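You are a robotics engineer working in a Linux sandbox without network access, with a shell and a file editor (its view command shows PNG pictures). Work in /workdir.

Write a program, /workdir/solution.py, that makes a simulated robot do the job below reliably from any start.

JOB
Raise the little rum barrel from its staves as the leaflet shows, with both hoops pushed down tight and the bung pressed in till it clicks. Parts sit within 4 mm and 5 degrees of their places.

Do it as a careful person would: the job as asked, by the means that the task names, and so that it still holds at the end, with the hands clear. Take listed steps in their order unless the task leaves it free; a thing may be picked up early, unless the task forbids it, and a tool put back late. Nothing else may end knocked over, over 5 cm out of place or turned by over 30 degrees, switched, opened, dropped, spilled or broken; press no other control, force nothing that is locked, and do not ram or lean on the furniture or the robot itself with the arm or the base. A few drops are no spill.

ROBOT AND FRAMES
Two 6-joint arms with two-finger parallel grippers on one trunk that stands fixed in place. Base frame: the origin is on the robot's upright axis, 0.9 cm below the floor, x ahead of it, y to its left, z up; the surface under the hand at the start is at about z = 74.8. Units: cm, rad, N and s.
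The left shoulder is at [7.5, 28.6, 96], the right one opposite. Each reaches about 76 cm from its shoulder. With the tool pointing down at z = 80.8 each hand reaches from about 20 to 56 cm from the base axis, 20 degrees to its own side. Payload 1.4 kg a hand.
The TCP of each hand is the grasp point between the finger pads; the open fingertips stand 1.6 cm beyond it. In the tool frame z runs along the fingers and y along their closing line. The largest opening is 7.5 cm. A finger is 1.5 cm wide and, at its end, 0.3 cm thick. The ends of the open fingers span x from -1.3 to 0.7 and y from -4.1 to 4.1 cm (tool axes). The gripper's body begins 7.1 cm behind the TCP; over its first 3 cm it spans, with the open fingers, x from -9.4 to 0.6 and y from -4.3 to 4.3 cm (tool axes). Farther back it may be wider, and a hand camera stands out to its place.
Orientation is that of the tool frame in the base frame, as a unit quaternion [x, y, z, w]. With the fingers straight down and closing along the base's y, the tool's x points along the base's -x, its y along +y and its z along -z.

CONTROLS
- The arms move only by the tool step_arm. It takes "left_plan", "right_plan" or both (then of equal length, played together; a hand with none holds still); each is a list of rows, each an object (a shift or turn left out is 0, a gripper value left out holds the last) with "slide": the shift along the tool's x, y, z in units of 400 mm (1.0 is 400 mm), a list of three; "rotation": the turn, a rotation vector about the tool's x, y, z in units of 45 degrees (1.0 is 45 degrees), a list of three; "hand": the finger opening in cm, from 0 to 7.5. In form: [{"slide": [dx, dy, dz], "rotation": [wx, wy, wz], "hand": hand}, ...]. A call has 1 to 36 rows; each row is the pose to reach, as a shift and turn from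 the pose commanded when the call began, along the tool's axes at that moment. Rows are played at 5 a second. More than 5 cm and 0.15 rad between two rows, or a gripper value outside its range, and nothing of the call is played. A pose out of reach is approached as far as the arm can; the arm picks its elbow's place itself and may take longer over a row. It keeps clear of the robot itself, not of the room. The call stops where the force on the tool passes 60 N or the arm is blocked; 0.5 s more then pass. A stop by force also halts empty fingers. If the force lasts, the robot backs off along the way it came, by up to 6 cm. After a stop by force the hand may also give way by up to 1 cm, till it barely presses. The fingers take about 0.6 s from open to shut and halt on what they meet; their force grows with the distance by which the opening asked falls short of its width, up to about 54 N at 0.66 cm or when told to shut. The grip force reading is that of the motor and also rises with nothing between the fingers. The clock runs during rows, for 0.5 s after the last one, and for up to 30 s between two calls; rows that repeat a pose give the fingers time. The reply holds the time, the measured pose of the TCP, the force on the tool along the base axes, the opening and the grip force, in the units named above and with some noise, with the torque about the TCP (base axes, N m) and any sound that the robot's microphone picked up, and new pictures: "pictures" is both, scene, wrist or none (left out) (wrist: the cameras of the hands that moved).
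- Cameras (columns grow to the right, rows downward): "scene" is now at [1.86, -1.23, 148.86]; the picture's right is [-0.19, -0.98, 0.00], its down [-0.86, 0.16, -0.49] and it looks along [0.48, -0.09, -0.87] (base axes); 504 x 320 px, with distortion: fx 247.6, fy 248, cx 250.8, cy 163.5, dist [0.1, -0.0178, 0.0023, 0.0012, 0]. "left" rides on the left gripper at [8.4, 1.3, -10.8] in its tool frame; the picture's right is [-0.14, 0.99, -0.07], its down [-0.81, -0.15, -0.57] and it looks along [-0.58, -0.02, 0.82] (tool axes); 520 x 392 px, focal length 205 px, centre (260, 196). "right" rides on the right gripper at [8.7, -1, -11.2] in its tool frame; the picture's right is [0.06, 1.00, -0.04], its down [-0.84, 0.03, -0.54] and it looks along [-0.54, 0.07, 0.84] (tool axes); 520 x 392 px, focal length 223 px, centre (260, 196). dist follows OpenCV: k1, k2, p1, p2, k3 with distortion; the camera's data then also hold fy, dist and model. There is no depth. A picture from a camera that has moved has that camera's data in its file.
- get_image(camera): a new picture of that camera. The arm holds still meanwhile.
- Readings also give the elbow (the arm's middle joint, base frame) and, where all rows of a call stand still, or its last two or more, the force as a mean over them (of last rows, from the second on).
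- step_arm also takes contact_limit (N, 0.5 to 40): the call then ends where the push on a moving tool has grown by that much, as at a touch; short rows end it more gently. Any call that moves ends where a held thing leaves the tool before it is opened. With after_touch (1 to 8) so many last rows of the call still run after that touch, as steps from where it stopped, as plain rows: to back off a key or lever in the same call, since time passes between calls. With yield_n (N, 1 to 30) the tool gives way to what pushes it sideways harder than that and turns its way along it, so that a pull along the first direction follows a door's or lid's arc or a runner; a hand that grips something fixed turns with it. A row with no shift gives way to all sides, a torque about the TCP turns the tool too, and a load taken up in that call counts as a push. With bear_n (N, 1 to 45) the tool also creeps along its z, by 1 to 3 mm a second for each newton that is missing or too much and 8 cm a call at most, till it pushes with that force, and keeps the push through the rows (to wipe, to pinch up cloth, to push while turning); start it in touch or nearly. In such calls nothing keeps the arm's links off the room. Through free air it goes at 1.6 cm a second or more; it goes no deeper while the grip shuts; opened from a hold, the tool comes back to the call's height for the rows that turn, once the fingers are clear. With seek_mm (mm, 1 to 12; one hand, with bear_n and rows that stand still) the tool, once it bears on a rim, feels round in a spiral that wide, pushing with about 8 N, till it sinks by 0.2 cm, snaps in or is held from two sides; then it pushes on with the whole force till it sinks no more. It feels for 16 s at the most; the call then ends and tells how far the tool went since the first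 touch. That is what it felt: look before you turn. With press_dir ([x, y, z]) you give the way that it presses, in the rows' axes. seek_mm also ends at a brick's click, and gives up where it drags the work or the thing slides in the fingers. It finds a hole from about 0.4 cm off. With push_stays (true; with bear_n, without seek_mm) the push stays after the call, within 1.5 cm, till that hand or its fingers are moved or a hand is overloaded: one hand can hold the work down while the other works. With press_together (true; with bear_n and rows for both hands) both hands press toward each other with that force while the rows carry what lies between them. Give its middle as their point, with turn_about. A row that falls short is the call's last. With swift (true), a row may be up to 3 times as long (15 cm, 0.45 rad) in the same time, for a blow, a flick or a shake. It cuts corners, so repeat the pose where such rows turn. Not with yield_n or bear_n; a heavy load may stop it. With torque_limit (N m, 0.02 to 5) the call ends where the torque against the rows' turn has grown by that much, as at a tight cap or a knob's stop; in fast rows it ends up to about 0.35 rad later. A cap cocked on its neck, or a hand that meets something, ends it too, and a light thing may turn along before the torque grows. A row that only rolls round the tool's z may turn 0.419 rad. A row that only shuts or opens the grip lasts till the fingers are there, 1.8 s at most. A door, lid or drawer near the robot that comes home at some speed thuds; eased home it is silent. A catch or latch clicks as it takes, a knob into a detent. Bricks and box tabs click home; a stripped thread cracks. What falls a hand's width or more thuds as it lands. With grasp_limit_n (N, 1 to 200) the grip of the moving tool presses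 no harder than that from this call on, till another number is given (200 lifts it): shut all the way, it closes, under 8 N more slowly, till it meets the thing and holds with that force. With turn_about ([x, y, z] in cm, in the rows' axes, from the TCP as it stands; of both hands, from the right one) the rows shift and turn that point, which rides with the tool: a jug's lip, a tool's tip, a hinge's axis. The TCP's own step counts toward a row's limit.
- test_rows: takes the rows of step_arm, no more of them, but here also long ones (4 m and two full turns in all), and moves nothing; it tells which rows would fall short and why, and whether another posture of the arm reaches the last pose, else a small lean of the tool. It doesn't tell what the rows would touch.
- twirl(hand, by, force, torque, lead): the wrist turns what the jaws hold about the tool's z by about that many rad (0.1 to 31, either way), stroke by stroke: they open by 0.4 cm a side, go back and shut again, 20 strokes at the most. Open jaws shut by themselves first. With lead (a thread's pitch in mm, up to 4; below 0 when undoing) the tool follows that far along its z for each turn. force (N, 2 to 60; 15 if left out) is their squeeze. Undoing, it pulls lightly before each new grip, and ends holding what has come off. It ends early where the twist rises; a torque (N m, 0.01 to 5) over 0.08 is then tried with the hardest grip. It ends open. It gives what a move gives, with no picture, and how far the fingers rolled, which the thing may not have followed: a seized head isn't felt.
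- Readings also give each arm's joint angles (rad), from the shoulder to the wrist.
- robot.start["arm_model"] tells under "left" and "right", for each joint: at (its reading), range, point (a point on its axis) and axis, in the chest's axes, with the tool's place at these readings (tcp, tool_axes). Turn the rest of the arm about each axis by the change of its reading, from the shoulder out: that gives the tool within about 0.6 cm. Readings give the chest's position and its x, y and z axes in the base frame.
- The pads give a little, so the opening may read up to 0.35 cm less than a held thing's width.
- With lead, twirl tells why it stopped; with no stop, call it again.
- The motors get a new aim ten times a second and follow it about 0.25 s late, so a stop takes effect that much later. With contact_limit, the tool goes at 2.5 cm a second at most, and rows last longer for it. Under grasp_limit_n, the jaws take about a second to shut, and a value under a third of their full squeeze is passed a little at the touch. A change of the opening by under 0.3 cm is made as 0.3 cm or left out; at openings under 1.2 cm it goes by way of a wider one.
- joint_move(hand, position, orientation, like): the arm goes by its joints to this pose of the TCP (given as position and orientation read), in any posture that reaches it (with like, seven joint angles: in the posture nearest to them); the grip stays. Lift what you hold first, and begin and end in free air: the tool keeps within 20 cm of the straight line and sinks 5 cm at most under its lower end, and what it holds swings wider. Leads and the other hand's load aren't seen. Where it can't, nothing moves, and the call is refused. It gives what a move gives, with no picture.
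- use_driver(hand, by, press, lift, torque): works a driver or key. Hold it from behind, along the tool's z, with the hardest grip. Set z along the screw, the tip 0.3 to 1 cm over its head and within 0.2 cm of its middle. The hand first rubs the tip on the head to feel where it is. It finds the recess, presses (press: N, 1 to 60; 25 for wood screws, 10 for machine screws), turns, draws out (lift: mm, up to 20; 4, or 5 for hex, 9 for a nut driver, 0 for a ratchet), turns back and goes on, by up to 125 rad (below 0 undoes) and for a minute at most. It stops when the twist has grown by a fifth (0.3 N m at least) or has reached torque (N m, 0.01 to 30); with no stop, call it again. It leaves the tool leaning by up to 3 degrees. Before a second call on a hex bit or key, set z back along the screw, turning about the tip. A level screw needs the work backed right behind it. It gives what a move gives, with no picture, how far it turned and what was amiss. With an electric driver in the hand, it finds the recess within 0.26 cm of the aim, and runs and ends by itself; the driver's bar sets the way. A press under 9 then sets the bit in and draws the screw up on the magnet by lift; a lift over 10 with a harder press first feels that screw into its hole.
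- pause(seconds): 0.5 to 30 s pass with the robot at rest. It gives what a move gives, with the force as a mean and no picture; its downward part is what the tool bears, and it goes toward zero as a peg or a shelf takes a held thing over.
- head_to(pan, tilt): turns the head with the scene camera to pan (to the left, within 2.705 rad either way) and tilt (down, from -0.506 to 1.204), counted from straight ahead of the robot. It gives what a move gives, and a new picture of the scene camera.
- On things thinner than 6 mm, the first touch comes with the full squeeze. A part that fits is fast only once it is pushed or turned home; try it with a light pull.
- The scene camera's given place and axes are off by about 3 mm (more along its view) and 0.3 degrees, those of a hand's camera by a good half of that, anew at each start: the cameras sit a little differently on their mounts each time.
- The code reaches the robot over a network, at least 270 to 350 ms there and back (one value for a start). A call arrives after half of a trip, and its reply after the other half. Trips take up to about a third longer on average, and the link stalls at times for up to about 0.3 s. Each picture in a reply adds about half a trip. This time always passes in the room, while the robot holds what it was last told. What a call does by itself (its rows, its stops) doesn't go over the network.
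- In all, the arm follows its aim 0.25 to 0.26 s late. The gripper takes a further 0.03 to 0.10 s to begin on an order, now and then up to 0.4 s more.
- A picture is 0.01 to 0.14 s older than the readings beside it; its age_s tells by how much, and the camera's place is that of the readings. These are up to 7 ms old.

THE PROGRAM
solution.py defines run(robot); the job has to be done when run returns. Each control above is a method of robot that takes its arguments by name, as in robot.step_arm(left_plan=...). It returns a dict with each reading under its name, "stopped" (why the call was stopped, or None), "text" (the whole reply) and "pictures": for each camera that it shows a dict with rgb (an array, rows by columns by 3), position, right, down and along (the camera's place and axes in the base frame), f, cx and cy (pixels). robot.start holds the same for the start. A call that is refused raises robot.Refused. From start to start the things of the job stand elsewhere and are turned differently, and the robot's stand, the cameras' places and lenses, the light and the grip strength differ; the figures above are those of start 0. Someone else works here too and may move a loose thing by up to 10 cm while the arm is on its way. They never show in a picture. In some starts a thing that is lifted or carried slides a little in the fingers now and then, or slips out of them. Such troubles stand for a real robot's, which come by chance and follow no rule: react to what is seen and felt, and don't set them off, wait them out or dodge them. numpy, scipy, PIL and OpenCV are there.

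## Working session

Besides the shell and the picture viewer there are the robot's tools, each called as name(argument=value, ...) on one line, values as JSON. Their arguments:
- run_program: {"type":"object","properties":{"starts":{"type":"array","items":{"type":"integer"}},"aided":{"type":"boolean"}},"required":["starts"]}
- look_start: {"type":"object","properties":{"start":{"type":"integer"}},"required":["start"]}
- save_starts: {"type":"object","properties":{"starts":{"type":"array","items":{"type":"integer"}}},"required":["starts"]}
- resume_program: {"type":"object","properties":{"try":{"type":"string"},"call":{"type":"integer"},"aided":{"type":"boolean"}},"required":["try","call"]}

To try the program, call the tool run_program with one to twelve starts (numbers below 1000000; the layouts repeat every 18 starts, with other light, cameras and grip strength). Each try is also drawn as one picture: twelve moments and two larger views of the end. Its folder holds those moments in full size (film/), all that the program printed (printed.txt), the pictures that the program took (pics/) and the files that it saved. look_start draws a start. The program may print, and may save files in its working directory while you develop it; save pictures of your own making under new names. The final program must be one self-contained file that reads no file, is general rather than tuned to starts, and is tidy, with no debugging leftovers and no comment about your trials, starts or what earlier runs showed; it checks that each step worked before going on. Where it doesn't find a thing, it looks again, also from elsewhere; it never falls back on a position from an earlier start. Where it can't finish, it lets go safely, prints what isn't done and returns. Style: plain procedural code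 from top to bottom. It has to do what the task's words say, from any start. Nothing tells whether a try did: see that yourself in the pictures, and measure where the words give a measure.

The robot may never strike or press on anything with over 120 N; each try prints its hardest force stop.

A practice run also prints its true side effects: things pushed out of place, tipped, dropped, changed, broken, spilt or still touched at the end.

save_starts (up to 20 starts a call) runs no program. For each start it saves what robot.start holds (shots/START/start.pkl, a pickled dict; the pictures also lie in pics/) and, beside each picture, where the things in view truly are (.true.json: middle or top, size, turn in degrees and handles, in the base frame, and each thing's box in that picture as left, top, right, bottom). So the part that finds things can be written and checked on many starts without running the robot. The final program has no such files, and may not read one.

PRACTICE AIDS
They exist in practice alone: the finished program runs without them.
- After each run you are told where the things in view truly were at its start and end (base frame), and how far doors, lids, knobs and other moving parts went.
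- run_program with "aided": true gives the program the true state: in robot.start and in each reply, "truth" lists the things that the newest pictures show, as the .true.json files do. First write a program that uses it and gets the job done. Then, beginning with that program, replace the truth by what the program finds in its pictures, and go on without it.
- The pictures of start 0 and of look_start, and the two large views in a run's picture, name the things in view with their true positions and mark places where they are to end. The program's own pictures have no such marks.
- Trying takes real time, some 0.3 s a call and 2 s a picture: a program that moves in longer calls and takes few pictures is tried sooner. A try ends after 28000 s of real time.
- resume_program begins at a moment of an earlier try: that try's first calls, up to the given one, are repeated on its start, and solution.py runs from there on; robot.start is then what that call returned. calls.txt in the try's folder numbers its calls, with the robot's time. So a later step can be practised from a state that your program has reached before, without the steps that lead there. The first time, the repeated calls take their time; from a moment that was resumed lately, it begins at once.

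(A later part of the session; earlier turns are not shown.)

View /workdir/pics/m.png

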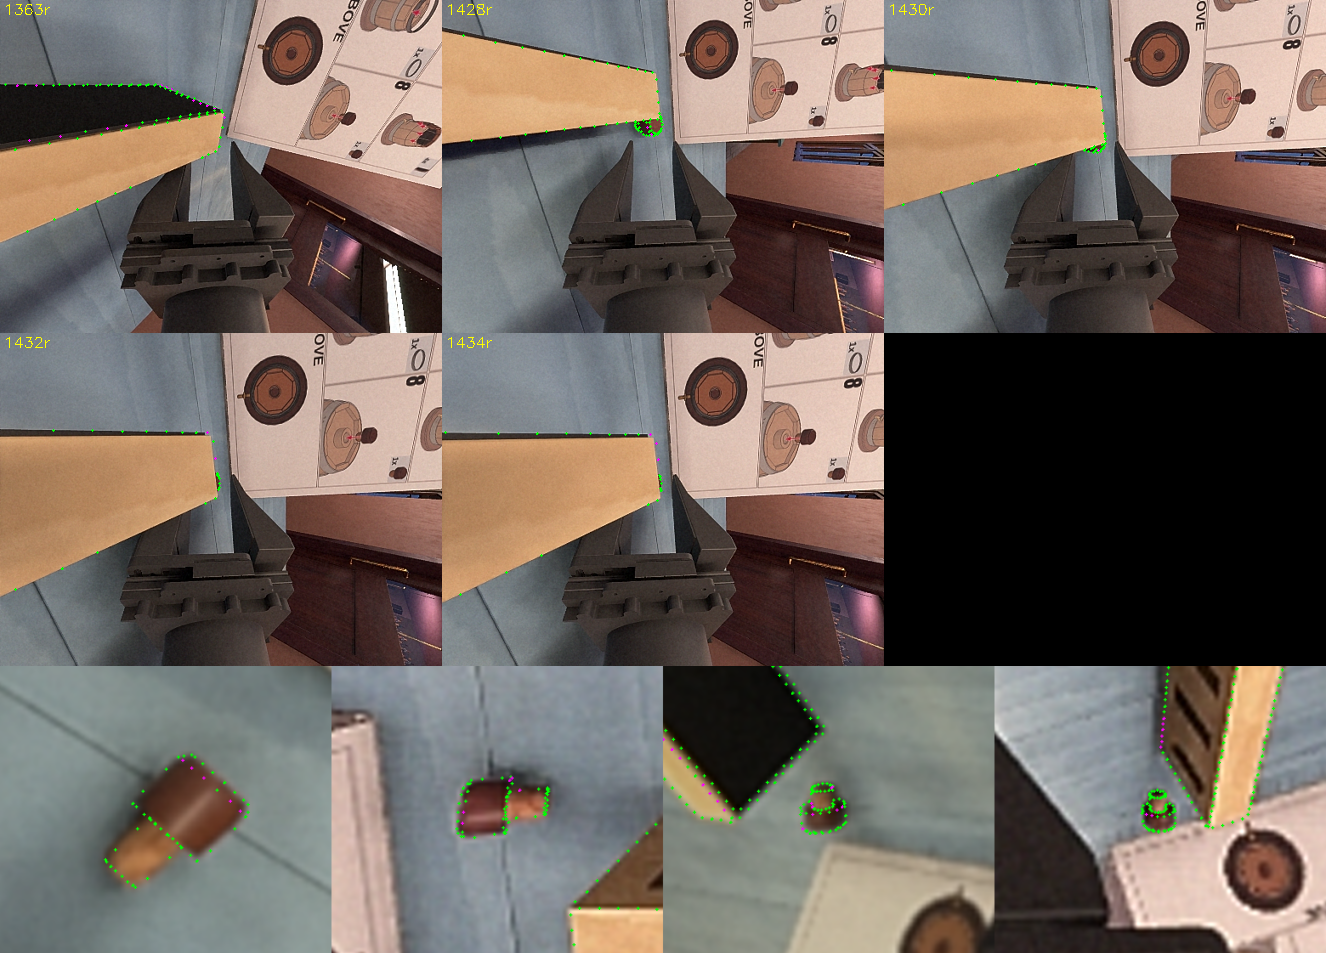

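```bash
cd /workdir && wc src/* && cat src/9_job.py
```

```text
   151    749   5441 src/1_geometry.py
   166   1258   9236 src/2_shapes.py
   215   1586  11943 src/3_calibration.py
    74    427   4071 src/4_vision.py
   181   1264  10211 src/5_fitting.py
   346   2702  20504 src/6_finding.py
   275   1780  14473 src/7_moving.py
   571   4196  31686 src/8_taking.py
   534   3709  27518 src/9_job.py
  2513  17671 135083 total


# ---------------------------------------------------------------- the job

SURVEY = np.array([[0.89, -0.14, 1.63, 1.3, 1.6, 0.88], [-0.44, -0.21, 2.13, 1.01, 0.9, 1.86], [-0.42, -0.06, 1.89, 1.3, 1.41, -0.33],
                   [0.9, 0.15, 1.86, 0.75, 2.32, -1.83], [0.64, 0.74, 0.84, 1.3, 1.79, -1.89], [0.05, 0.47, 1.28, 1.42, 1.98, -1.83],
                   [-0.31, 0.28, 1.4, 1.13, 1.53, -1.88], [-0.47, -0.24, 1.88, 0.93, 1.57, -1.68]])
MOST_TROUBLES = 11
BARREL_TOP = GROOVE_HEIGHT + 2 * STAVE_END
SEAT_HEIGHTS = {"wide hoop": 12.8, "head": 16.35, "small hoop": 16.39, "bung": 17.28}
PRESSED_AT = {"wide hoop": (6.35, 1.76), "head": (3.0, 0.78), "small hoop": (5.45, 1.48), "bung": (0, 2.8)}     # radius, height
FLEX = 0.03       # how far the fingertips give unknown to the motors, in cm per N
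SPIRAL = spin(EZ, np.arange(19) * 1.1) @ shift(np.r_[np.linspace(0, 0.4, 18), 0]) @ spin(EZ, np.arange(19) * -1.1)


def get_bearings(w):
    views = []
    for hand in HANDS:
        set_command(w, hand, tool_pose(hand, PARKED))
    for hand in HANDS:
        for q in [*SURVEY, PARKED]:
            if set_command(w, hand, tool_pose(hand, q)):
                views.append(picture(w, hand))
    calibrate(w, views)
    find_table(w, views)
    find_size(w, views)
    find_things(w, views, KINDS)
    take_stock(w, views)
    dev_look(w, views)  # DEV
    say("stock", " ".join("%s:%s" % (t["kind"][:4], "LOST" if t["T"] is None else "%d" % (100 * t["support"])) for t in w["things"]))  # DEV


def look_around(w):
    """Looks over the table from fresh places, also at where missing things last were."""
    views = []
    missing = [thing["was"][:3, 3] for thing in w["things"] if thing["T"] is None and "was" in thing]
    for hand in HANDS:
        if w["arms"][hand]["held"]:
            continue
        scene, tour = scene_for(w, hand, 0), list((SURVEY + w["dice"].normal(0, 0.04, SURVEY.shape)))
        for point in missing[:2]:
            q, cameras = viewpoints(w, hand, np.r_[point[:2], w["table"]], (34, 40), (0.9, 1.2))
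            high = tool_pose(hand, q)[:, 2, 3] > w["table"] + 20
            tour += [first_clear(w, scene, q[high], cameras[high, :3, 3] @ way, 3) for way in (EX, -EX + EY, -EX - EY)]
        for q in tour:
            if q is not None and clearance(scene, q)[0] > 2.5:
                travel(w, hand, q, 0)
                views.append(picture(w, hand))
        park(w, hand)
    take_stock(w, views)
    for thing in w["things"]:
        thing["sought"] += 1
    dev_look(w, views)  # DEV
    say("stock", " ".join("%s:%s" % (t["kind"][:4], "LOST" if t["T"] is None else "%d" % (100 * t["support"])) for t in w["things"]))  # DEV
    if the(w, "foot")["T"] is None:
        raise RuntimeError("no foot was found")
    note_seats(w)


def site_costs(w, sites):
    """For each of these sites of the foot: how awkward its farthest slot and the barrel's top are for the hands."""
    grips = grips_for(w, "oak stave")
    tools = stave_seat(w, np.arange(0, 8, 0.5), 4.5, 1.5)[:, None] @ grips["T"][by_upper_end(grips) & (grips["slide"] == 0)]
    tools = shift(*sites.T, w["table"])[:, None, None] @ tools
    room = np.max([postures(w, hand, tools)[1] for hand in HANDS], (0, 3)).min(1)
    return 1.2 / room.clip(0.01) + 0.1 * norm(sites - [38, 0]) + 0.6 * (sites[:, 0] - 43).clip(0)


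def slide_foot(w, site, turns):
    """Slides the foot by its band along the table to a site, and turns it by one of these angles on the way."""
    foot, grips, options = the(w, "foot"), grips_for(w, "foot"), []
    shares = np.linspace(0, 1, 8)
    ways = shift(*np.outer(site - foot["T"][:2, 3], shares))[:, None] @ foot["T"] @ spin(EZ, np.outer(shares, turns))
    for hand in HANDS:
        q, room = postures(w, hand, ways[:, None] @ grips["T"][:, None])
        room = room[1:].min(0) * (abs(np.diff(q, axis=0)).max((0, -1)) < 0.5)
        onward = np.where(room.max(1) > 0.03, 0.1 / room.max(1).clip(0.03), np.inf)
        scene = scene_for(w, hand, 1.5, [foot], alone=True)
        for stage in q[1::2, np.arange(len(room)), room.argmax(1)]:
            onward = with_air(scene, stage, onward, 0.3)
        costs, openings = taking_costs(w, hand, foot, grips, onward)
        options.append((costs.min(), hand, costs.argmin(), openings[costs.argmin()], room[costs.argmin()].argmax()))
    cost, hand, number, opening, turn = min(options)
    say("slide foot", foot["T"][:2, 3], site, turns[turn], hand, cost)  # DEV
    if np.isinf(cost):
        free_up(w, foot, site)
        raise RuntimeError("no hand could slide the foot")
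    foot["missed"].append(foot["T"] @ grips["T"][number])
    approach(w, hand, foot, grips["T"][number], opening)
    close_on(w, hand, foot, grips, number)
    try:
        glide(w, hand, *shift(0, 0, 0.2) @ ways[:, turn] @ inverse(w["arms"][hand]["grip"]), step=0.4)
        steer(w, hand, {"T": pose()}, ways[-1, turn], [hand], 0.7, 2, 2)
    finally:
        if holder(w, foot):
            let_go(w, hand, 1.5)
    look(w, hand, reaches=(12, 7, 4, 2))
    park(w, hand)
    confirm(w, foot)


def place_foot(w):
    """Stands the foot where the hands reach all round it, with nothing lying on it."""
    foot, sites = the(w, "foot"), np.transpose(grid(np.arange(30, 50.1, 1.0), np.arange(-16, 16.1, 1.0)))
    awkward = site_costs(w, sites) + 99 * (inside_table(w, sites) < 10)
    for _ in range(10):
        others, here = known(w, foot), foot["T"][:2, 3]
        gaps = np.array([plan_of(w, [other]).query(np.linspace(here, sites, 6))[0] - 8.3 * w["size"] for other in others])
        on_it = gaps[:, 0, 0] < [-1.8 if hull(w, other)[:, 2].max() < w["table"] + 3.5 else -0.3 for other in others]
        met = (gaps[:, -1] < 0.7) | (gaps.min(1) < np.minimum(gaps[:, 0] - 0.15, 0.4))
        bother = np.array([1.5 + 3 * upright(other, other["T"]) if other["kind"] in PARTS else 99 for other in others])
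        costs = awkward + bother @ met + 0.2 * (2.5 - gaps[:, -1]).clip(0, 1.8).sum(0)
        moving = costs.min() < site_costs(w, here[None])[0] - 1.3
        site = sites[costs.argmin()] if moving else here
        in_way = [other for other, hit in zip(others, on_it | moving & met[:, costs.argmin()]) if hit and other["kind"] in PARTS]
        say("site", site, [t["kind"] for t in in_way])  # DEV
        if in_way:
            move_part(w, in_way, site)
        elif moving:
            slide_foot(w, site, np.linspace(-0.9, 0.9, 7))
        else:
            return
    raise RuntimeError("no room for the foot")


def move_part(w, things, site):
    """Lays the handiest of these parts aside. Where it can't be taken yet, does one thing toward that."""
    thing = min(things, key=lambda thing: len(burden(w, thing)) * 99 + min(ease_of_taking(w, thing), 50))
    if at_hand(w, thing):
        set_down(w, thing, free_places(w, thing, site))
    elif not free_up(w, thing, site):
        raise RuntimeError("no way to get at the %s" % thing["kind"])


def gather_parts(w):
    """Brings nearer the parts that no hand could take with the barrel standing in the way."""
    while w["gathered"] < 6:
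        foot = the(w, "foot")["T"]
        later = w | {"things": w["things"] + [{"kind": "tap stave", "T": foot @ stave_seat(w, slot, out=0.5)} for slot in range(8)]}
        hard = [thing for thing in loose(w, *PARTS) if ease_of_taking(later, thing, neighbours(w, thing)) > 9]
        if not hard:
            return
        w["gathered"] += 1
        move_part(w, hard, foot[:2, 3])


def band_view(w, slot):
    """A low, close picture of the foot's band at this slot, if a hand can take one."""
    frame = the(w, "foot")["T"] @ spin(EZ, slot * EIGHTH) @ shift(6 * w["size"], 0, 3.5 * w["size"])
    point, options = frame[:3, 3], []
    for hand in HANDS:
        scene = scene_for(w, hand, 0, alone=True)
        q, cameras = viewpoints(w, hand, point, (13, 15, 18, 22), (0.2, 0.35, 0.5, 0.65))
        sight = cameras[:, :3, 3] - point
        cost = norm(sight) / 15 - 3 * unit(sight) @ frame[:3, 0] + w["dice"].uniform(0, 0.2, len(q))
        cost += sum(np.isfinite(scene["points"].query(point + far * unit(sight), distance_upper_bound=0.8)[0]) for far in range(3, 13))
        best = first_clear(w, scene, q, cost, 2)
        if best is not None:
            options.append((cost[norm(q - best).argmin()], hand, best))
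    cost, hand, q = min(options, key=lambda option: option[0], default=(np.inf, None, None))
    say("band view", slot, cost, hand)  # DEV
    if cost > 0.5:
        return []
    park(w, OTHER[hand])
    travel(w, hand, q, 0)
    views = look(w, hand, reaches=(12, 7, 4, 2))
    confirm(w, the(w, "foot"))
    return views


def rivet_scores(w, view):
    """For each half degree round the foot: how clearly the view shows two bright dots side by side on its band."""
    bearing, z = np.meshgrid(np.radians(np.arange(0, 360, 0.5)), np.arange(3.1, 4.3, 0.05))
    radius, foot = np.interp(z, [GROOVE_HEIGHT, BAND_HEIGHT], [5.72, 6.29]), the(w, "foot")["T"]
    points = w["size"] * np.stack([radius * np.cos(bearing), radius * np.sin(bearing), z], -1)
    ahead = apply(inverse(view["T"]) @ foot @ spin(EZ, -yaw_of(foot)), points)
    spots = pixels(view, ahead)
    depth, _ = first_hits(view, faces_in_view(w, view, known(w)), spots[::7].reshape(-1, 2))
    seen = (depth.reshape(4, -1) > ahead[::7, :, 2] - 0.4).all(0) & sample(view["clear"], spots).all(0)
    band = gaussian_filter(tones(sample(view["smooth"], spots))[..., 0], 1.5, mode=("nearest", "wrap"))
    around = [np.roll(band, np.round(7 * way[:2]).astype(int), (0, 1)) for way in spin(EZ, np.arange(8) * EIGHTH)[:, 0]]
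    dots = (band - np.sort(around, 0)[-3])[7:-7]
    pairs = np.minimum(np.roll(dots, 7, 1), np.roll(dots, -8, 1)).max(0) * minimum_filter1d(seen, 45, mode="wrap")
    return np.clip(pairs - 0.02, 0, 0.2)


def find_rivets(w):
    """Counts the foot's slots from the one over the rivets of its band. Where they can't be seen, turns the foot."""
    foot, scores = the(w, "foot"), np.zeros(720)
    for slot in range(8):
        for view in band_view(w, slot) if scores.max() < 0.14 else ():
            scores += gaussian_filter(rivet_scores(w, view), 2, mode="wrap")
    say("rivets", scores.max() * 100, 100 * np.roll(scores, 30 - scores.argmax())[60:].max())  # DEV
    if scores.max() < 0.015 + 2 * np.roll(scores, 30 - scores.argmax())[60:].max():
        if not burden(w, foot):
            slide_foot(w, foot["T"][:2, 3], [1.3, 1.6, 1.9])
        raise RuntimeError("the foot's rivets were not to be seen")
    foot["T"] = foot["T"] @ spin(EZ, np.radians(scores.argmax() / 2) - yaw_of(foot["T"]))
    say("rivets off by", [(t['yaw'] - 90 - np.degrees(yaw_of(foot["T"])) + 180) % 360 - 180 for t in DEV["truth"] if t["name"] == "barrel foot"])  # DEV
    foot["seat"] = "foot"
    note_seats(w)


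def ready_foot(w):
    lay_aside(w)
    place_foot(w)
    gather_parts(w)
    find_rivets(w)


def note_seats(w):
    """Notes which staves stand in which slots of the foot. A foot that was lost takes its turn from the tap stave in it."""
    foot = the(w, "foot")
    for thing in sorted(known(w), key=lambda thing: thing["kind"] != "tap stave"):
        if upright(thing, thing["T"]) and not holder(w, thing):
            marks = w["size"] * LEADING_POINTS[thing["kind"]]
            leading = thing["kind"] == "tap stave" and foot["seat"] is None
            x, y = (inverse(foot["T"]) @ thing["T"])[:2, 3]
            seats = foot["T"] @ stave_seat(w, np.array([np.arctan2(y, x) / EIGHTH]) if leading else np.arange(8))
            miss = norm(apply(seats, marks) - apply(thing["T"], marks)).max(1)
            thing["seat"] = int(miss.argmin()) if miss.min() < 0.65 and thing["T"][2, 2] > 0.97 else None
            if leading and thing["seat"] == 0:
                foot.update(T=foot["T"] @ spin(EZ, np.arctan2(y, x)), seat="foot")


def stave_seat(w, slot, height=0.0, out=0.0, lean=0.0, aside=0.0):
    """In the foot's frame: a stave in its slot, or with its lower end so far from there."""
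    heel = w["size"] * np.array([-1.1, 0, -STAVE_END])
    return (spin(EZ, slot * EIGHTH) @ shift(w["size"] * STAVE_RADIUS + heel[0] + out, aside, w["size"] * GROOVE_HEIGHT + height)
            @ spin(EY, lean) @ shift(*-heel))


def take_posts(w, hand, first, last, point, facing, opening=None):
    """Takes a hand to the first of the poses that it is to work in, and the other to watch the point; all in the foot's frame."""
    foot = the(w, "foot")
    working = joints_for(hand, foot["T"] @ np.array([first, last]))
    park(w, OTHER[hand])
    travel(w, hand, working[0], opening)
    watch(w, OTHER[hand], apply(foot["T"], point), working, foot["T"][:3, :3] @ facing)
    views = look(w, *HANDS, reaches=(12, 7, 4, 2))
    confirm(w, foot)
    return views


def bring(w, things, places, point, facing=0 * EX):
    """Holds one of these like things over one of these places in the foot's frame. Gives hand, thing and place."""
    hand, number = fetch(w, things, the(w, "foot")["T"] @ places)
    thing, in_hand = w["arms"][hand]["held"], w["arms"][hand]["grip"]
    views = take_posts(w, hand, hovering(thing, places[number]) @ inverse(in_hand), places[number] @ inverse(in_hand), point, facing)
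    if thing["support"] < 0.7:
        views = relocate(w, thing, slipped(w, thing), *HANDS)
    confirm(w, thing)
    if study_staves(w, views, [thing]):
        raise RuntimeError("the stave in hand is the wrong one or the wrong way round")
    snap(w, "over")  # DEV
    return hand, thing, places[number]


def raise_stave(w, slot):
    foot, seat = the(w, "foot"), stave_seat(w, slot)
    things = loose(w, STAVES[slot == 0])
    astray = [thing for thing in things if norm(thing["T"][:2, 3] - foot["T"][:2, 3]) < 8 or holder(w, thing)]
    hand, thing, _ = bring(w, astray or things, seat[None], apply(seat, -3 * EZ), seat[:3, 0])
    steer(w, hand, foot, stave_seat(w, slot, 3.6, 1.0, 0.04), HANDS, 0.2)
    steer(w, hand, foot, stave_seat(w, slot, 3.3, 0.25, 0.04), HANDS, 0.12)
    steer(w, hand, foot, stave_seat(w, slot, 1.7, 0.08, 0.03), HANDS, 0.1)
    steer(w, hand, foot, stave_seat(w, slot, 0.7, 0.0, 0.02), HANDS, 0.15, 2, 1.2)
    steer(w, hand, foot, stave_seat(w, slot, -0.2, -0.05, 0.01), HANDS, 0.3, 2, 2)
    for push in (2, 3, 5):
        if (inverse(foot["T"] @ seat) @ thing["T"])[2, 3] > 0.35:
            say("wiggle", (inverse(foot["T"] @ seat) @ thing["T"])[2, 3])  # DEV
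            work_in(w, hand, -push * EZ, *seat @ SPIRAL)
    let_go(w, hand)
    look(w, *HANDS)
    say("seated", slot, difference(inverse(foot["T"] @ stave_seat(w, slot)) @ thing["T"], pose()) * [57, 57, 57, 1, 1, 1], thing["support"])  # DEV
    confirm(w, thing)
    note_seats(w)
    if thing["seat"] != slot:
        raise RuntimeError("the %s does not stand in its slot" % thing["kind"])


def seat_of(w, kind, rise=0.0, yaw=0.0):
    """In the foot's frame: a hoop, the head or the bung in its place, or so far above it."""
    return shift(0, 0, w["size"] * SEAT_HEIGHTS[kind] + rise) @ spin(EZ, yaw)


def off_seat(w, thing):
    """How far a hoop, the head or the bung is above its place, how far beside it, and how much it is tilted."""
    T = inverse(the(w, "foot")["T"] @ seat_of(w, thing["kind"])) @ thing["T"]
    say("  off seat", thing["kind"], T[2, 3], T[:2, 3], np.degrees(T[:2, 2]), thing["support"])  # DEV
    return T[2, 3], norm(T[:2, 3]), norm(T[:2, 2])


def on_the_way_down(w, kind, height, T):
    """Poses, level, tilted or cocked and turned as this one, of a part between its place on the barrel and this height above it."""
    foot = the(w, "foot")["T"]
    stage, bearing = grid(np.arange(6), np.arange(0, 6.2, 1.05))
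    rise = height * np.array([0, 0.25, 0.5, 0.75, 1, 0.25])[stage]
    tilt = np.where(stage < 5, np.minimum(rise, height - rise) / 6, 0.28)
    poses = foot @ seat_of(w, kind, rise, bearing) @ spin(EY, tilt) @ spin(EZ, yaw_of(inverse(foot) @ T) - bearing)
    return poses[(tilt > 0) | (bearing == 0)]


def find_on_barrel(w, thing):
    """Finds a part that may have sunk or tilted on its way down to its place."""
    relocate(w, thing, [thing["T"], *on_the_way_down(w, thing["kind"], off_seat(w, thing)[0], thing["T"])], *HANDS)
    confirm(w, thing)


def plan_press(w, thing, pressed, berth):
    """The hand and its pose, in the foot's frame, for pressing a part where it stands high, away from the sides just pressed.
    Near the staves' tops the fingers keep further out by the berth."""
    foot, (radius, height) = the(w, "foot")["T"], w["size"] * np.array(PRESSED_AT[thing["kind"]])
    bearing, lean, slant, yaw = grid(np.arange(0, 6.2, 0.26), [-0.1, 0, 0.1, 0.2], np.arange(-0.45, 0.5, 0.15), np.arange(-0.9, 1, 0.3))
    out = spin(EZ, bearing)[:, :3, 0]
    now = inverse(foot) @ thing["T"]
    spots = now[:3, 3] + height * now[:3, 2] + radius * (out - np.outer(out @ now[:3, 2], now[:3, 2]))
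    spots += out * np.interp(w["size"] * BARREL_TOP - spots[:, 2:], [0.8, 2.3], [berth, 0])
    tools = shift(*spots.T) @ spin(EZ, bearing) @ spin(EY, np.pi + lean) @ spin(EX, slant) @ spin(EZ, yaw) @ shift(0, 0, -FINGERTIP)
    used = sum(weight * out @ side for weight, side in zip((0.6, 0.4), pressed[::-1]))
    own = 3 * abs(lean - 0.03) + 4 * slant ** 2 + 0.7 * yaw ** 2 + (used - 5 * spots[:, 2]) / (np.ptp(spots[:, 2]) + 0.4)
    options = []
    for hand in HANDS:
        costs, q = reach_costs(w, hand, 0.06, *(foot @ shift(0, 0, up) @ tools for up in (0, -1.5, 3)))
        costs = with_air(scene_for(w, hand, 0, [thing], alone=True), q, costs + own, -0.6)
        options.append((costs.min(), hand, tools[costs.argmin()], out[costs.argmin()]))
    cost, *plan = min(options, key=lambda option: option[0])
    if np.isinf(cost):
        raise RuntimeError("no hand can press on the %s" % thing["kind"])
    return plan


def press(w, thing, force, pressed, berth=0.0):
    """Presses a part down with the shut fingertips, and notes the side. Gives how far short of its place the tips stayed."""
    foot = the(w, "foot")
    hand, place, side = plan_press(w, thing, pressed, berth)
    say("press", thing["kind"], hand, foot["T"][:3, :3] @ side, (foot["T"] @ place)[:3, 2], berth)  # DEV
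    pressed.append(side)
    take_posts(w, hand, shift(0, 0, 3) @ place, place, place[:3, 3] * [0.5, 0.5, 1] - 2 * EZ, side, 0)
    steer(w, hand, foot, shift(0, 0, 1.8) @ place, HANDS, 0.25, 2)
    steer(w, hand, foot, shift(0, 0, 0.7) @ place, HANDS, 0.15, 3, 1)
    glide(w, hand, foot["T"] @ shift(0, 0, -0.3) @ place, step=0.3)
    for push in (2, 4, 6, 9, *range(force % 6 + 12, force + 1, 6)):
        push_down(w, hand, foot["T"] @ place, push)
        tip = apply(inverse(foot["T"] @ seat_of(w, thing["kind"])) @ tool(w, hand), FINGERTIP * EZ)
        short = tip[2] - w["size"] * PRESSED_AT[thing["kind"]][1] + FLEX * push
        say("  tip", push, norm(tip[:2]), short)  # DEV
        if short < -0.7 or w["clicked"] and thing["kind"] == "bung":
            break
    ease_off(w, hand)
    glide(w, hand, shift(0, 0, 4) @ tool(w, hand))
    find_on_barrel(w, thing)
    return short


def high_side(w, thing):
    """How far the highest side of a hoop or of the head is above its place."""
    rise, _, tilt = off_seat(w, thing)
    return rise + tilt * PRESSED_AT[thing["kind"]][0]


def riding(w, hoop):
    """Whether a side of the hoop rests on the staves' tops."""
    return high_side(w, hoop) > w["size"] * (BARREL_TOP - SEAT_HEIGHTS[hoop["kind"]]) - 0.15


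def fit_hoop(w, kind):
    """Lays a hoop over the staves and drives it down, side after side."""
    foot, thing, pressed, berth = the(w, "foot"), the(w, kind), [], 0.35 * (kind == "wide hoop")
    if holder(w, thing) or off_seat(w, thing)[1] > 1.5 or riding(w, thing) and at_hand(w, thing):
        hand, _, place = bring(w, [thing], shift(0, 0, w["size"] * BARREL_TOP - 0.5) @ spin(EZ, np.arange(0, 6.2, 0.26)), BARREL_TOP * EZ)
        for height, within in ((1.6, 0.3), (0.8, 0.12), (0.3, 0.3), (0, 0.4)):
            steer(w, hand, foot, shift(0, 0, height) @ place, HANDS, within, 3)
        let_go(w, hand)
        find_on_barrel(w, thing)
        snap(w, "laid on")  # DEV
    while len(pressed) < 3 or high_side(w, thing) > 0.3:
        if len(pressed) >= (3 if riding(w, thing) else 10):
            raise RuntimeError("the %s would not go down" % kind)
        before = high_side(w, thing)
        short = press(w, thing, 25 if len(pressed) < 4 else 38, pressed, berth)
        if high_side(w, thing) > max(before - 0.4, 1.5):
            berth += 0.15 if short > 2.8 else -0.1
        snap(w, "pressed")  # DEV
    thing["seat"] = kind


def work_in(w, hand, push, *places):
    """Moves what the hand holds over these places while it pushes so, all in the foot's frame, and looks."""
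    foot = the(w, "foot")["T"]
    bear(w, hand, foot[:3, :3] @ push, *foot @ places @ inverse(w["arms"][hand]["grip"]))
    check_hold(w, hand)
    look(w, *HANDS)
    w["arms"][hand]["held"]["kind"] in STAVES or off_seat(w, w["arms"][hand]["held"])  # DEV


def fit_head(w):
    """Dips one edge of the head between the staves, slides it home against them, and levels it onto their ledge."""
    foot, thing, pressed = the(w, "foot"), the(w, "head"), []
    if holder(w, thing) or abs(off_seat(w, thing)[0]) > 0.9:
        hand, _, seat = bring(w, [thing], seat_of(w, "head", 0, np.arange(8) * EIGHTH), BARREL_TOP * EZ)
        steer(w, hand, foot, seat @ shift(-0.6, 0, 2.7) @ spin(EY, HEAD_DIP), HANDS, 0.15, 3)
        steer(w, hand, foot, seat @ shift(-0.6, 0, 1.9) @ spin(EY, HEAD_DIP), HANDS, 0.25, 2)
        work_in(w, hand, -3 * EZ, seat @ shift(-0.6) @ spin(EY, HEAD_DIP))
        wiggle = shift(0, 0.3 * np.array([0, 1, -1, 1, -1, 0])) @ spin(EZ, 0.04 * np.array([0, 1, 1, -1, -1, 0]))
        for tilt in (HEAD_DIP, 0.12, 0.05, 0):
            work_in(w, hand, 7 * tilt * seat[:3, 0] - 4 * EZ, *seat @ shift(2 * tilt) @ wiggle @ spin(EY, tilt))
        for push in (6, 9, 12):
            if off_seat(w, thing)[0] > 0.3:
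                work_in(w, hand, -push * EZ, *seat @ SPIRAL)
        work_in(w, hand, -EZ, seat)
        let_go(w, hand)
        find_on_barrel(w, thing)
    for _ in range(3):
        rise, aside, tilt = off_seat(w, thing)
        if rise + 4 * tilt < 0.35 and aside < 0.5:
            thing["seat"] = "head"
            return
        press(w, thing, 15, pressed)
    raise RuntimeError("the head would not go in")


def insert_bung(w):
    """Feels the bung into the head's hole, and pushes it in as far as the fingers can follow."""
    foot, thing = the(w, "foot"), the(w, "bung")
    hand, _, seat = bring(w, [thing], seat_of(w, "bung", 1.0, np.arange(0, 6.2, 0.26)), BARREL_TOP * EZ)
    for height, within in ((1.4, 0.2), (0.6, 0.08), (0.2, 0.2)):
        seat[:2, 3] = apply(inverse(foot["T"]) @ the(w, "head")["T"], 2.2 * EZ)[:2]
        steer(w, hand, foot, shift(0, 0, height) @ seat, HANDS, within, 3)
    w["clicked"] = False
    for push in (3, 4, 6, 8):
        work_in(w, hand, -push * EZ, *seat @ SPIRAL[:1 if push == 3 else None])
        if off_seat(w, thing)[0] < 1.2 * w["size"] and norm((inverse(foot["T"] @ seat) @ thing["T"])[:2, 3]) < 0.25:
            break
    else:
        raise RuntimeError("the bung did not find its hole")
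    snap(w, "bung in")  # DEV
    place = foot["T"] @ seat @ inverse(w["arms"][hand]["grip"])
    for push in (9, 13, 17, 21):
        if not w["clicked"]:
            push_down(w, hand, place, push)
    let_go(w, hand)
    find_on_barrel(w, thing)


def fit_bung(w):
    thing, pressed = the(w, "bung"), []
    if holder(w, thing) or max(off_seat(w, thing) * np.array([0.8, 2, 5])) > 1:
        insert_bung(w)
    while not w["clicked"] or off_seat(w, thing)[0] > 0.45:
        if len(pressed) == 2:
            raise RuntimeError("the bung did not click home")
        press(w, thing, 48, pressed)
    thing["seat"] = "bung"


def withdraw(w, hand):
    """Backs the hand off the straight way that gives it the most air, and parks it."""
    if w["arms"][hand]["push"].any():
        ease_off(w, hand)
    scene, start = scene_for(w, hand), tool(w, hand)
    if clearance(scene, joints(w, hand))[0] < 1:
        ways = unit(np.array([EZ, -start[:3, 2], EZ - start[:3, 2], EZ - EX]))
        q, room = postures(w, hand, shift(*np.transpose(np.arange(1, 6)[:, None, None] * ways)) @ start)
        air = np.where(room.min(1) > 0, clearance(scene, q).reshape(room.shape).clip(max=1).sum(1), -99)
        glide(w, hand, shift(*5 * ways[air.argmax()]) @ start)
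    park(w, hand)


def lay_aside(w, keep=(), anyhow=False):
    """Empties the hands of all but these things; anyhow, as they hang in the fingers."""
    for arm in w["arms"].values():
        if arm["held"] and not any(arm["held"] is thing for thing in keep):
            turn = (spin(EY, np.pi - 0.5) @ arm["grip"])[:3, :3] if anyhow else None
            set_down(w, arm["held"], free_places(w, arm["held"], site_of(w), turn))


def recover(w, kind, troubles):
    """Before a step that needs such a part: clears the hands away, and looks for what is missing or may have moved."""
    for hand in sorted(HANDS, key=lambda hand: bool(w["arms"][hand]["held"])):
        withdraw(w, hand)
    if troubles % 3 == 0 < troubles:
        lay_aside(w, (), troubles > 3)
    unsought = any(thing["T"] is None and thing["sought"] < 2 for thing in w["things"])
    if unsought or troubles % 2 == 0 < troubles or the(w, "foot")["T"] is None or not loose(w, kind):
        look_around(w)
    if not loose(w, kind) and steps_left(w)[0][1] == kind:
        raise RuntimeError("no %s was found" % kind)


def steps_left(w):
    """The steps still to do, in the leaflet's order: what each is called, the part that it needs, and how it is done."""
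    steps = {"foot": ("foot", "foot", ready_foot)}
    steps |= {slot: ("stave %d" % (slot + 1), STAVES[slot == 0], raise_stave, slot) for slot in range(8)}
    for kind, *how in (("wide hoop", fit_hoop, "wide hoop"), ("head", fit_head), ("small hoop", fit_hoop, "small hoop"), ("bung", fit_bung)):
        steps[kind] = (kind, kind, *how)
    return [step for seat, step in steps.items() if not any(thing["seat"] == seat for thing in w["things"])]


def attempt(w, step, *details):
    """Tells whether the step went through without a trouble."""
    try:
        step(w, *details)
    except Exception as trouble:
        say(traceback.format_exc()) if not isinstance(trouble, RuntimeError) else 0  # DEV
        say("TROUBLE", trouble, traceback.format_exc().count("File"), [l.split()[-1] for l in traceback.format_exc().split("\n") if "File" in l])  # DEV
        print("Trouble:", trouble)
        return False
    return True


def build(w):
    """Does the steps in their order. A step that runs into trouble is begun anew from what is then seen."""
    troubles = 0
    for _ in range(80):
        if not steps_left(w) or troubles > MOST_TROUBLES:
            return
        name, kind, *how = steps_left(w)[0]
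        snap(w, "step " + name)  # DEV
        if attempt(w, recover, kind, troubles) and (steps_left(w)[0][0] != name or attempt(w, *how)):
            troubles = 0
        else:
            troubles += 1


def run(robot):
    w = new_world(robot)
    if any(attempt(w, get_bearings) for _ in range(3)):
        build(w)
        any(attempt(w, lay_aside, (), number > 0) for number in range(4))
        for hand in HANDS * 2:
            attempt(w, withdraw, hand)
    if steps_left(w):
        print("Not done:", ", ".join(step[0] for step in steps_left(w)))
```

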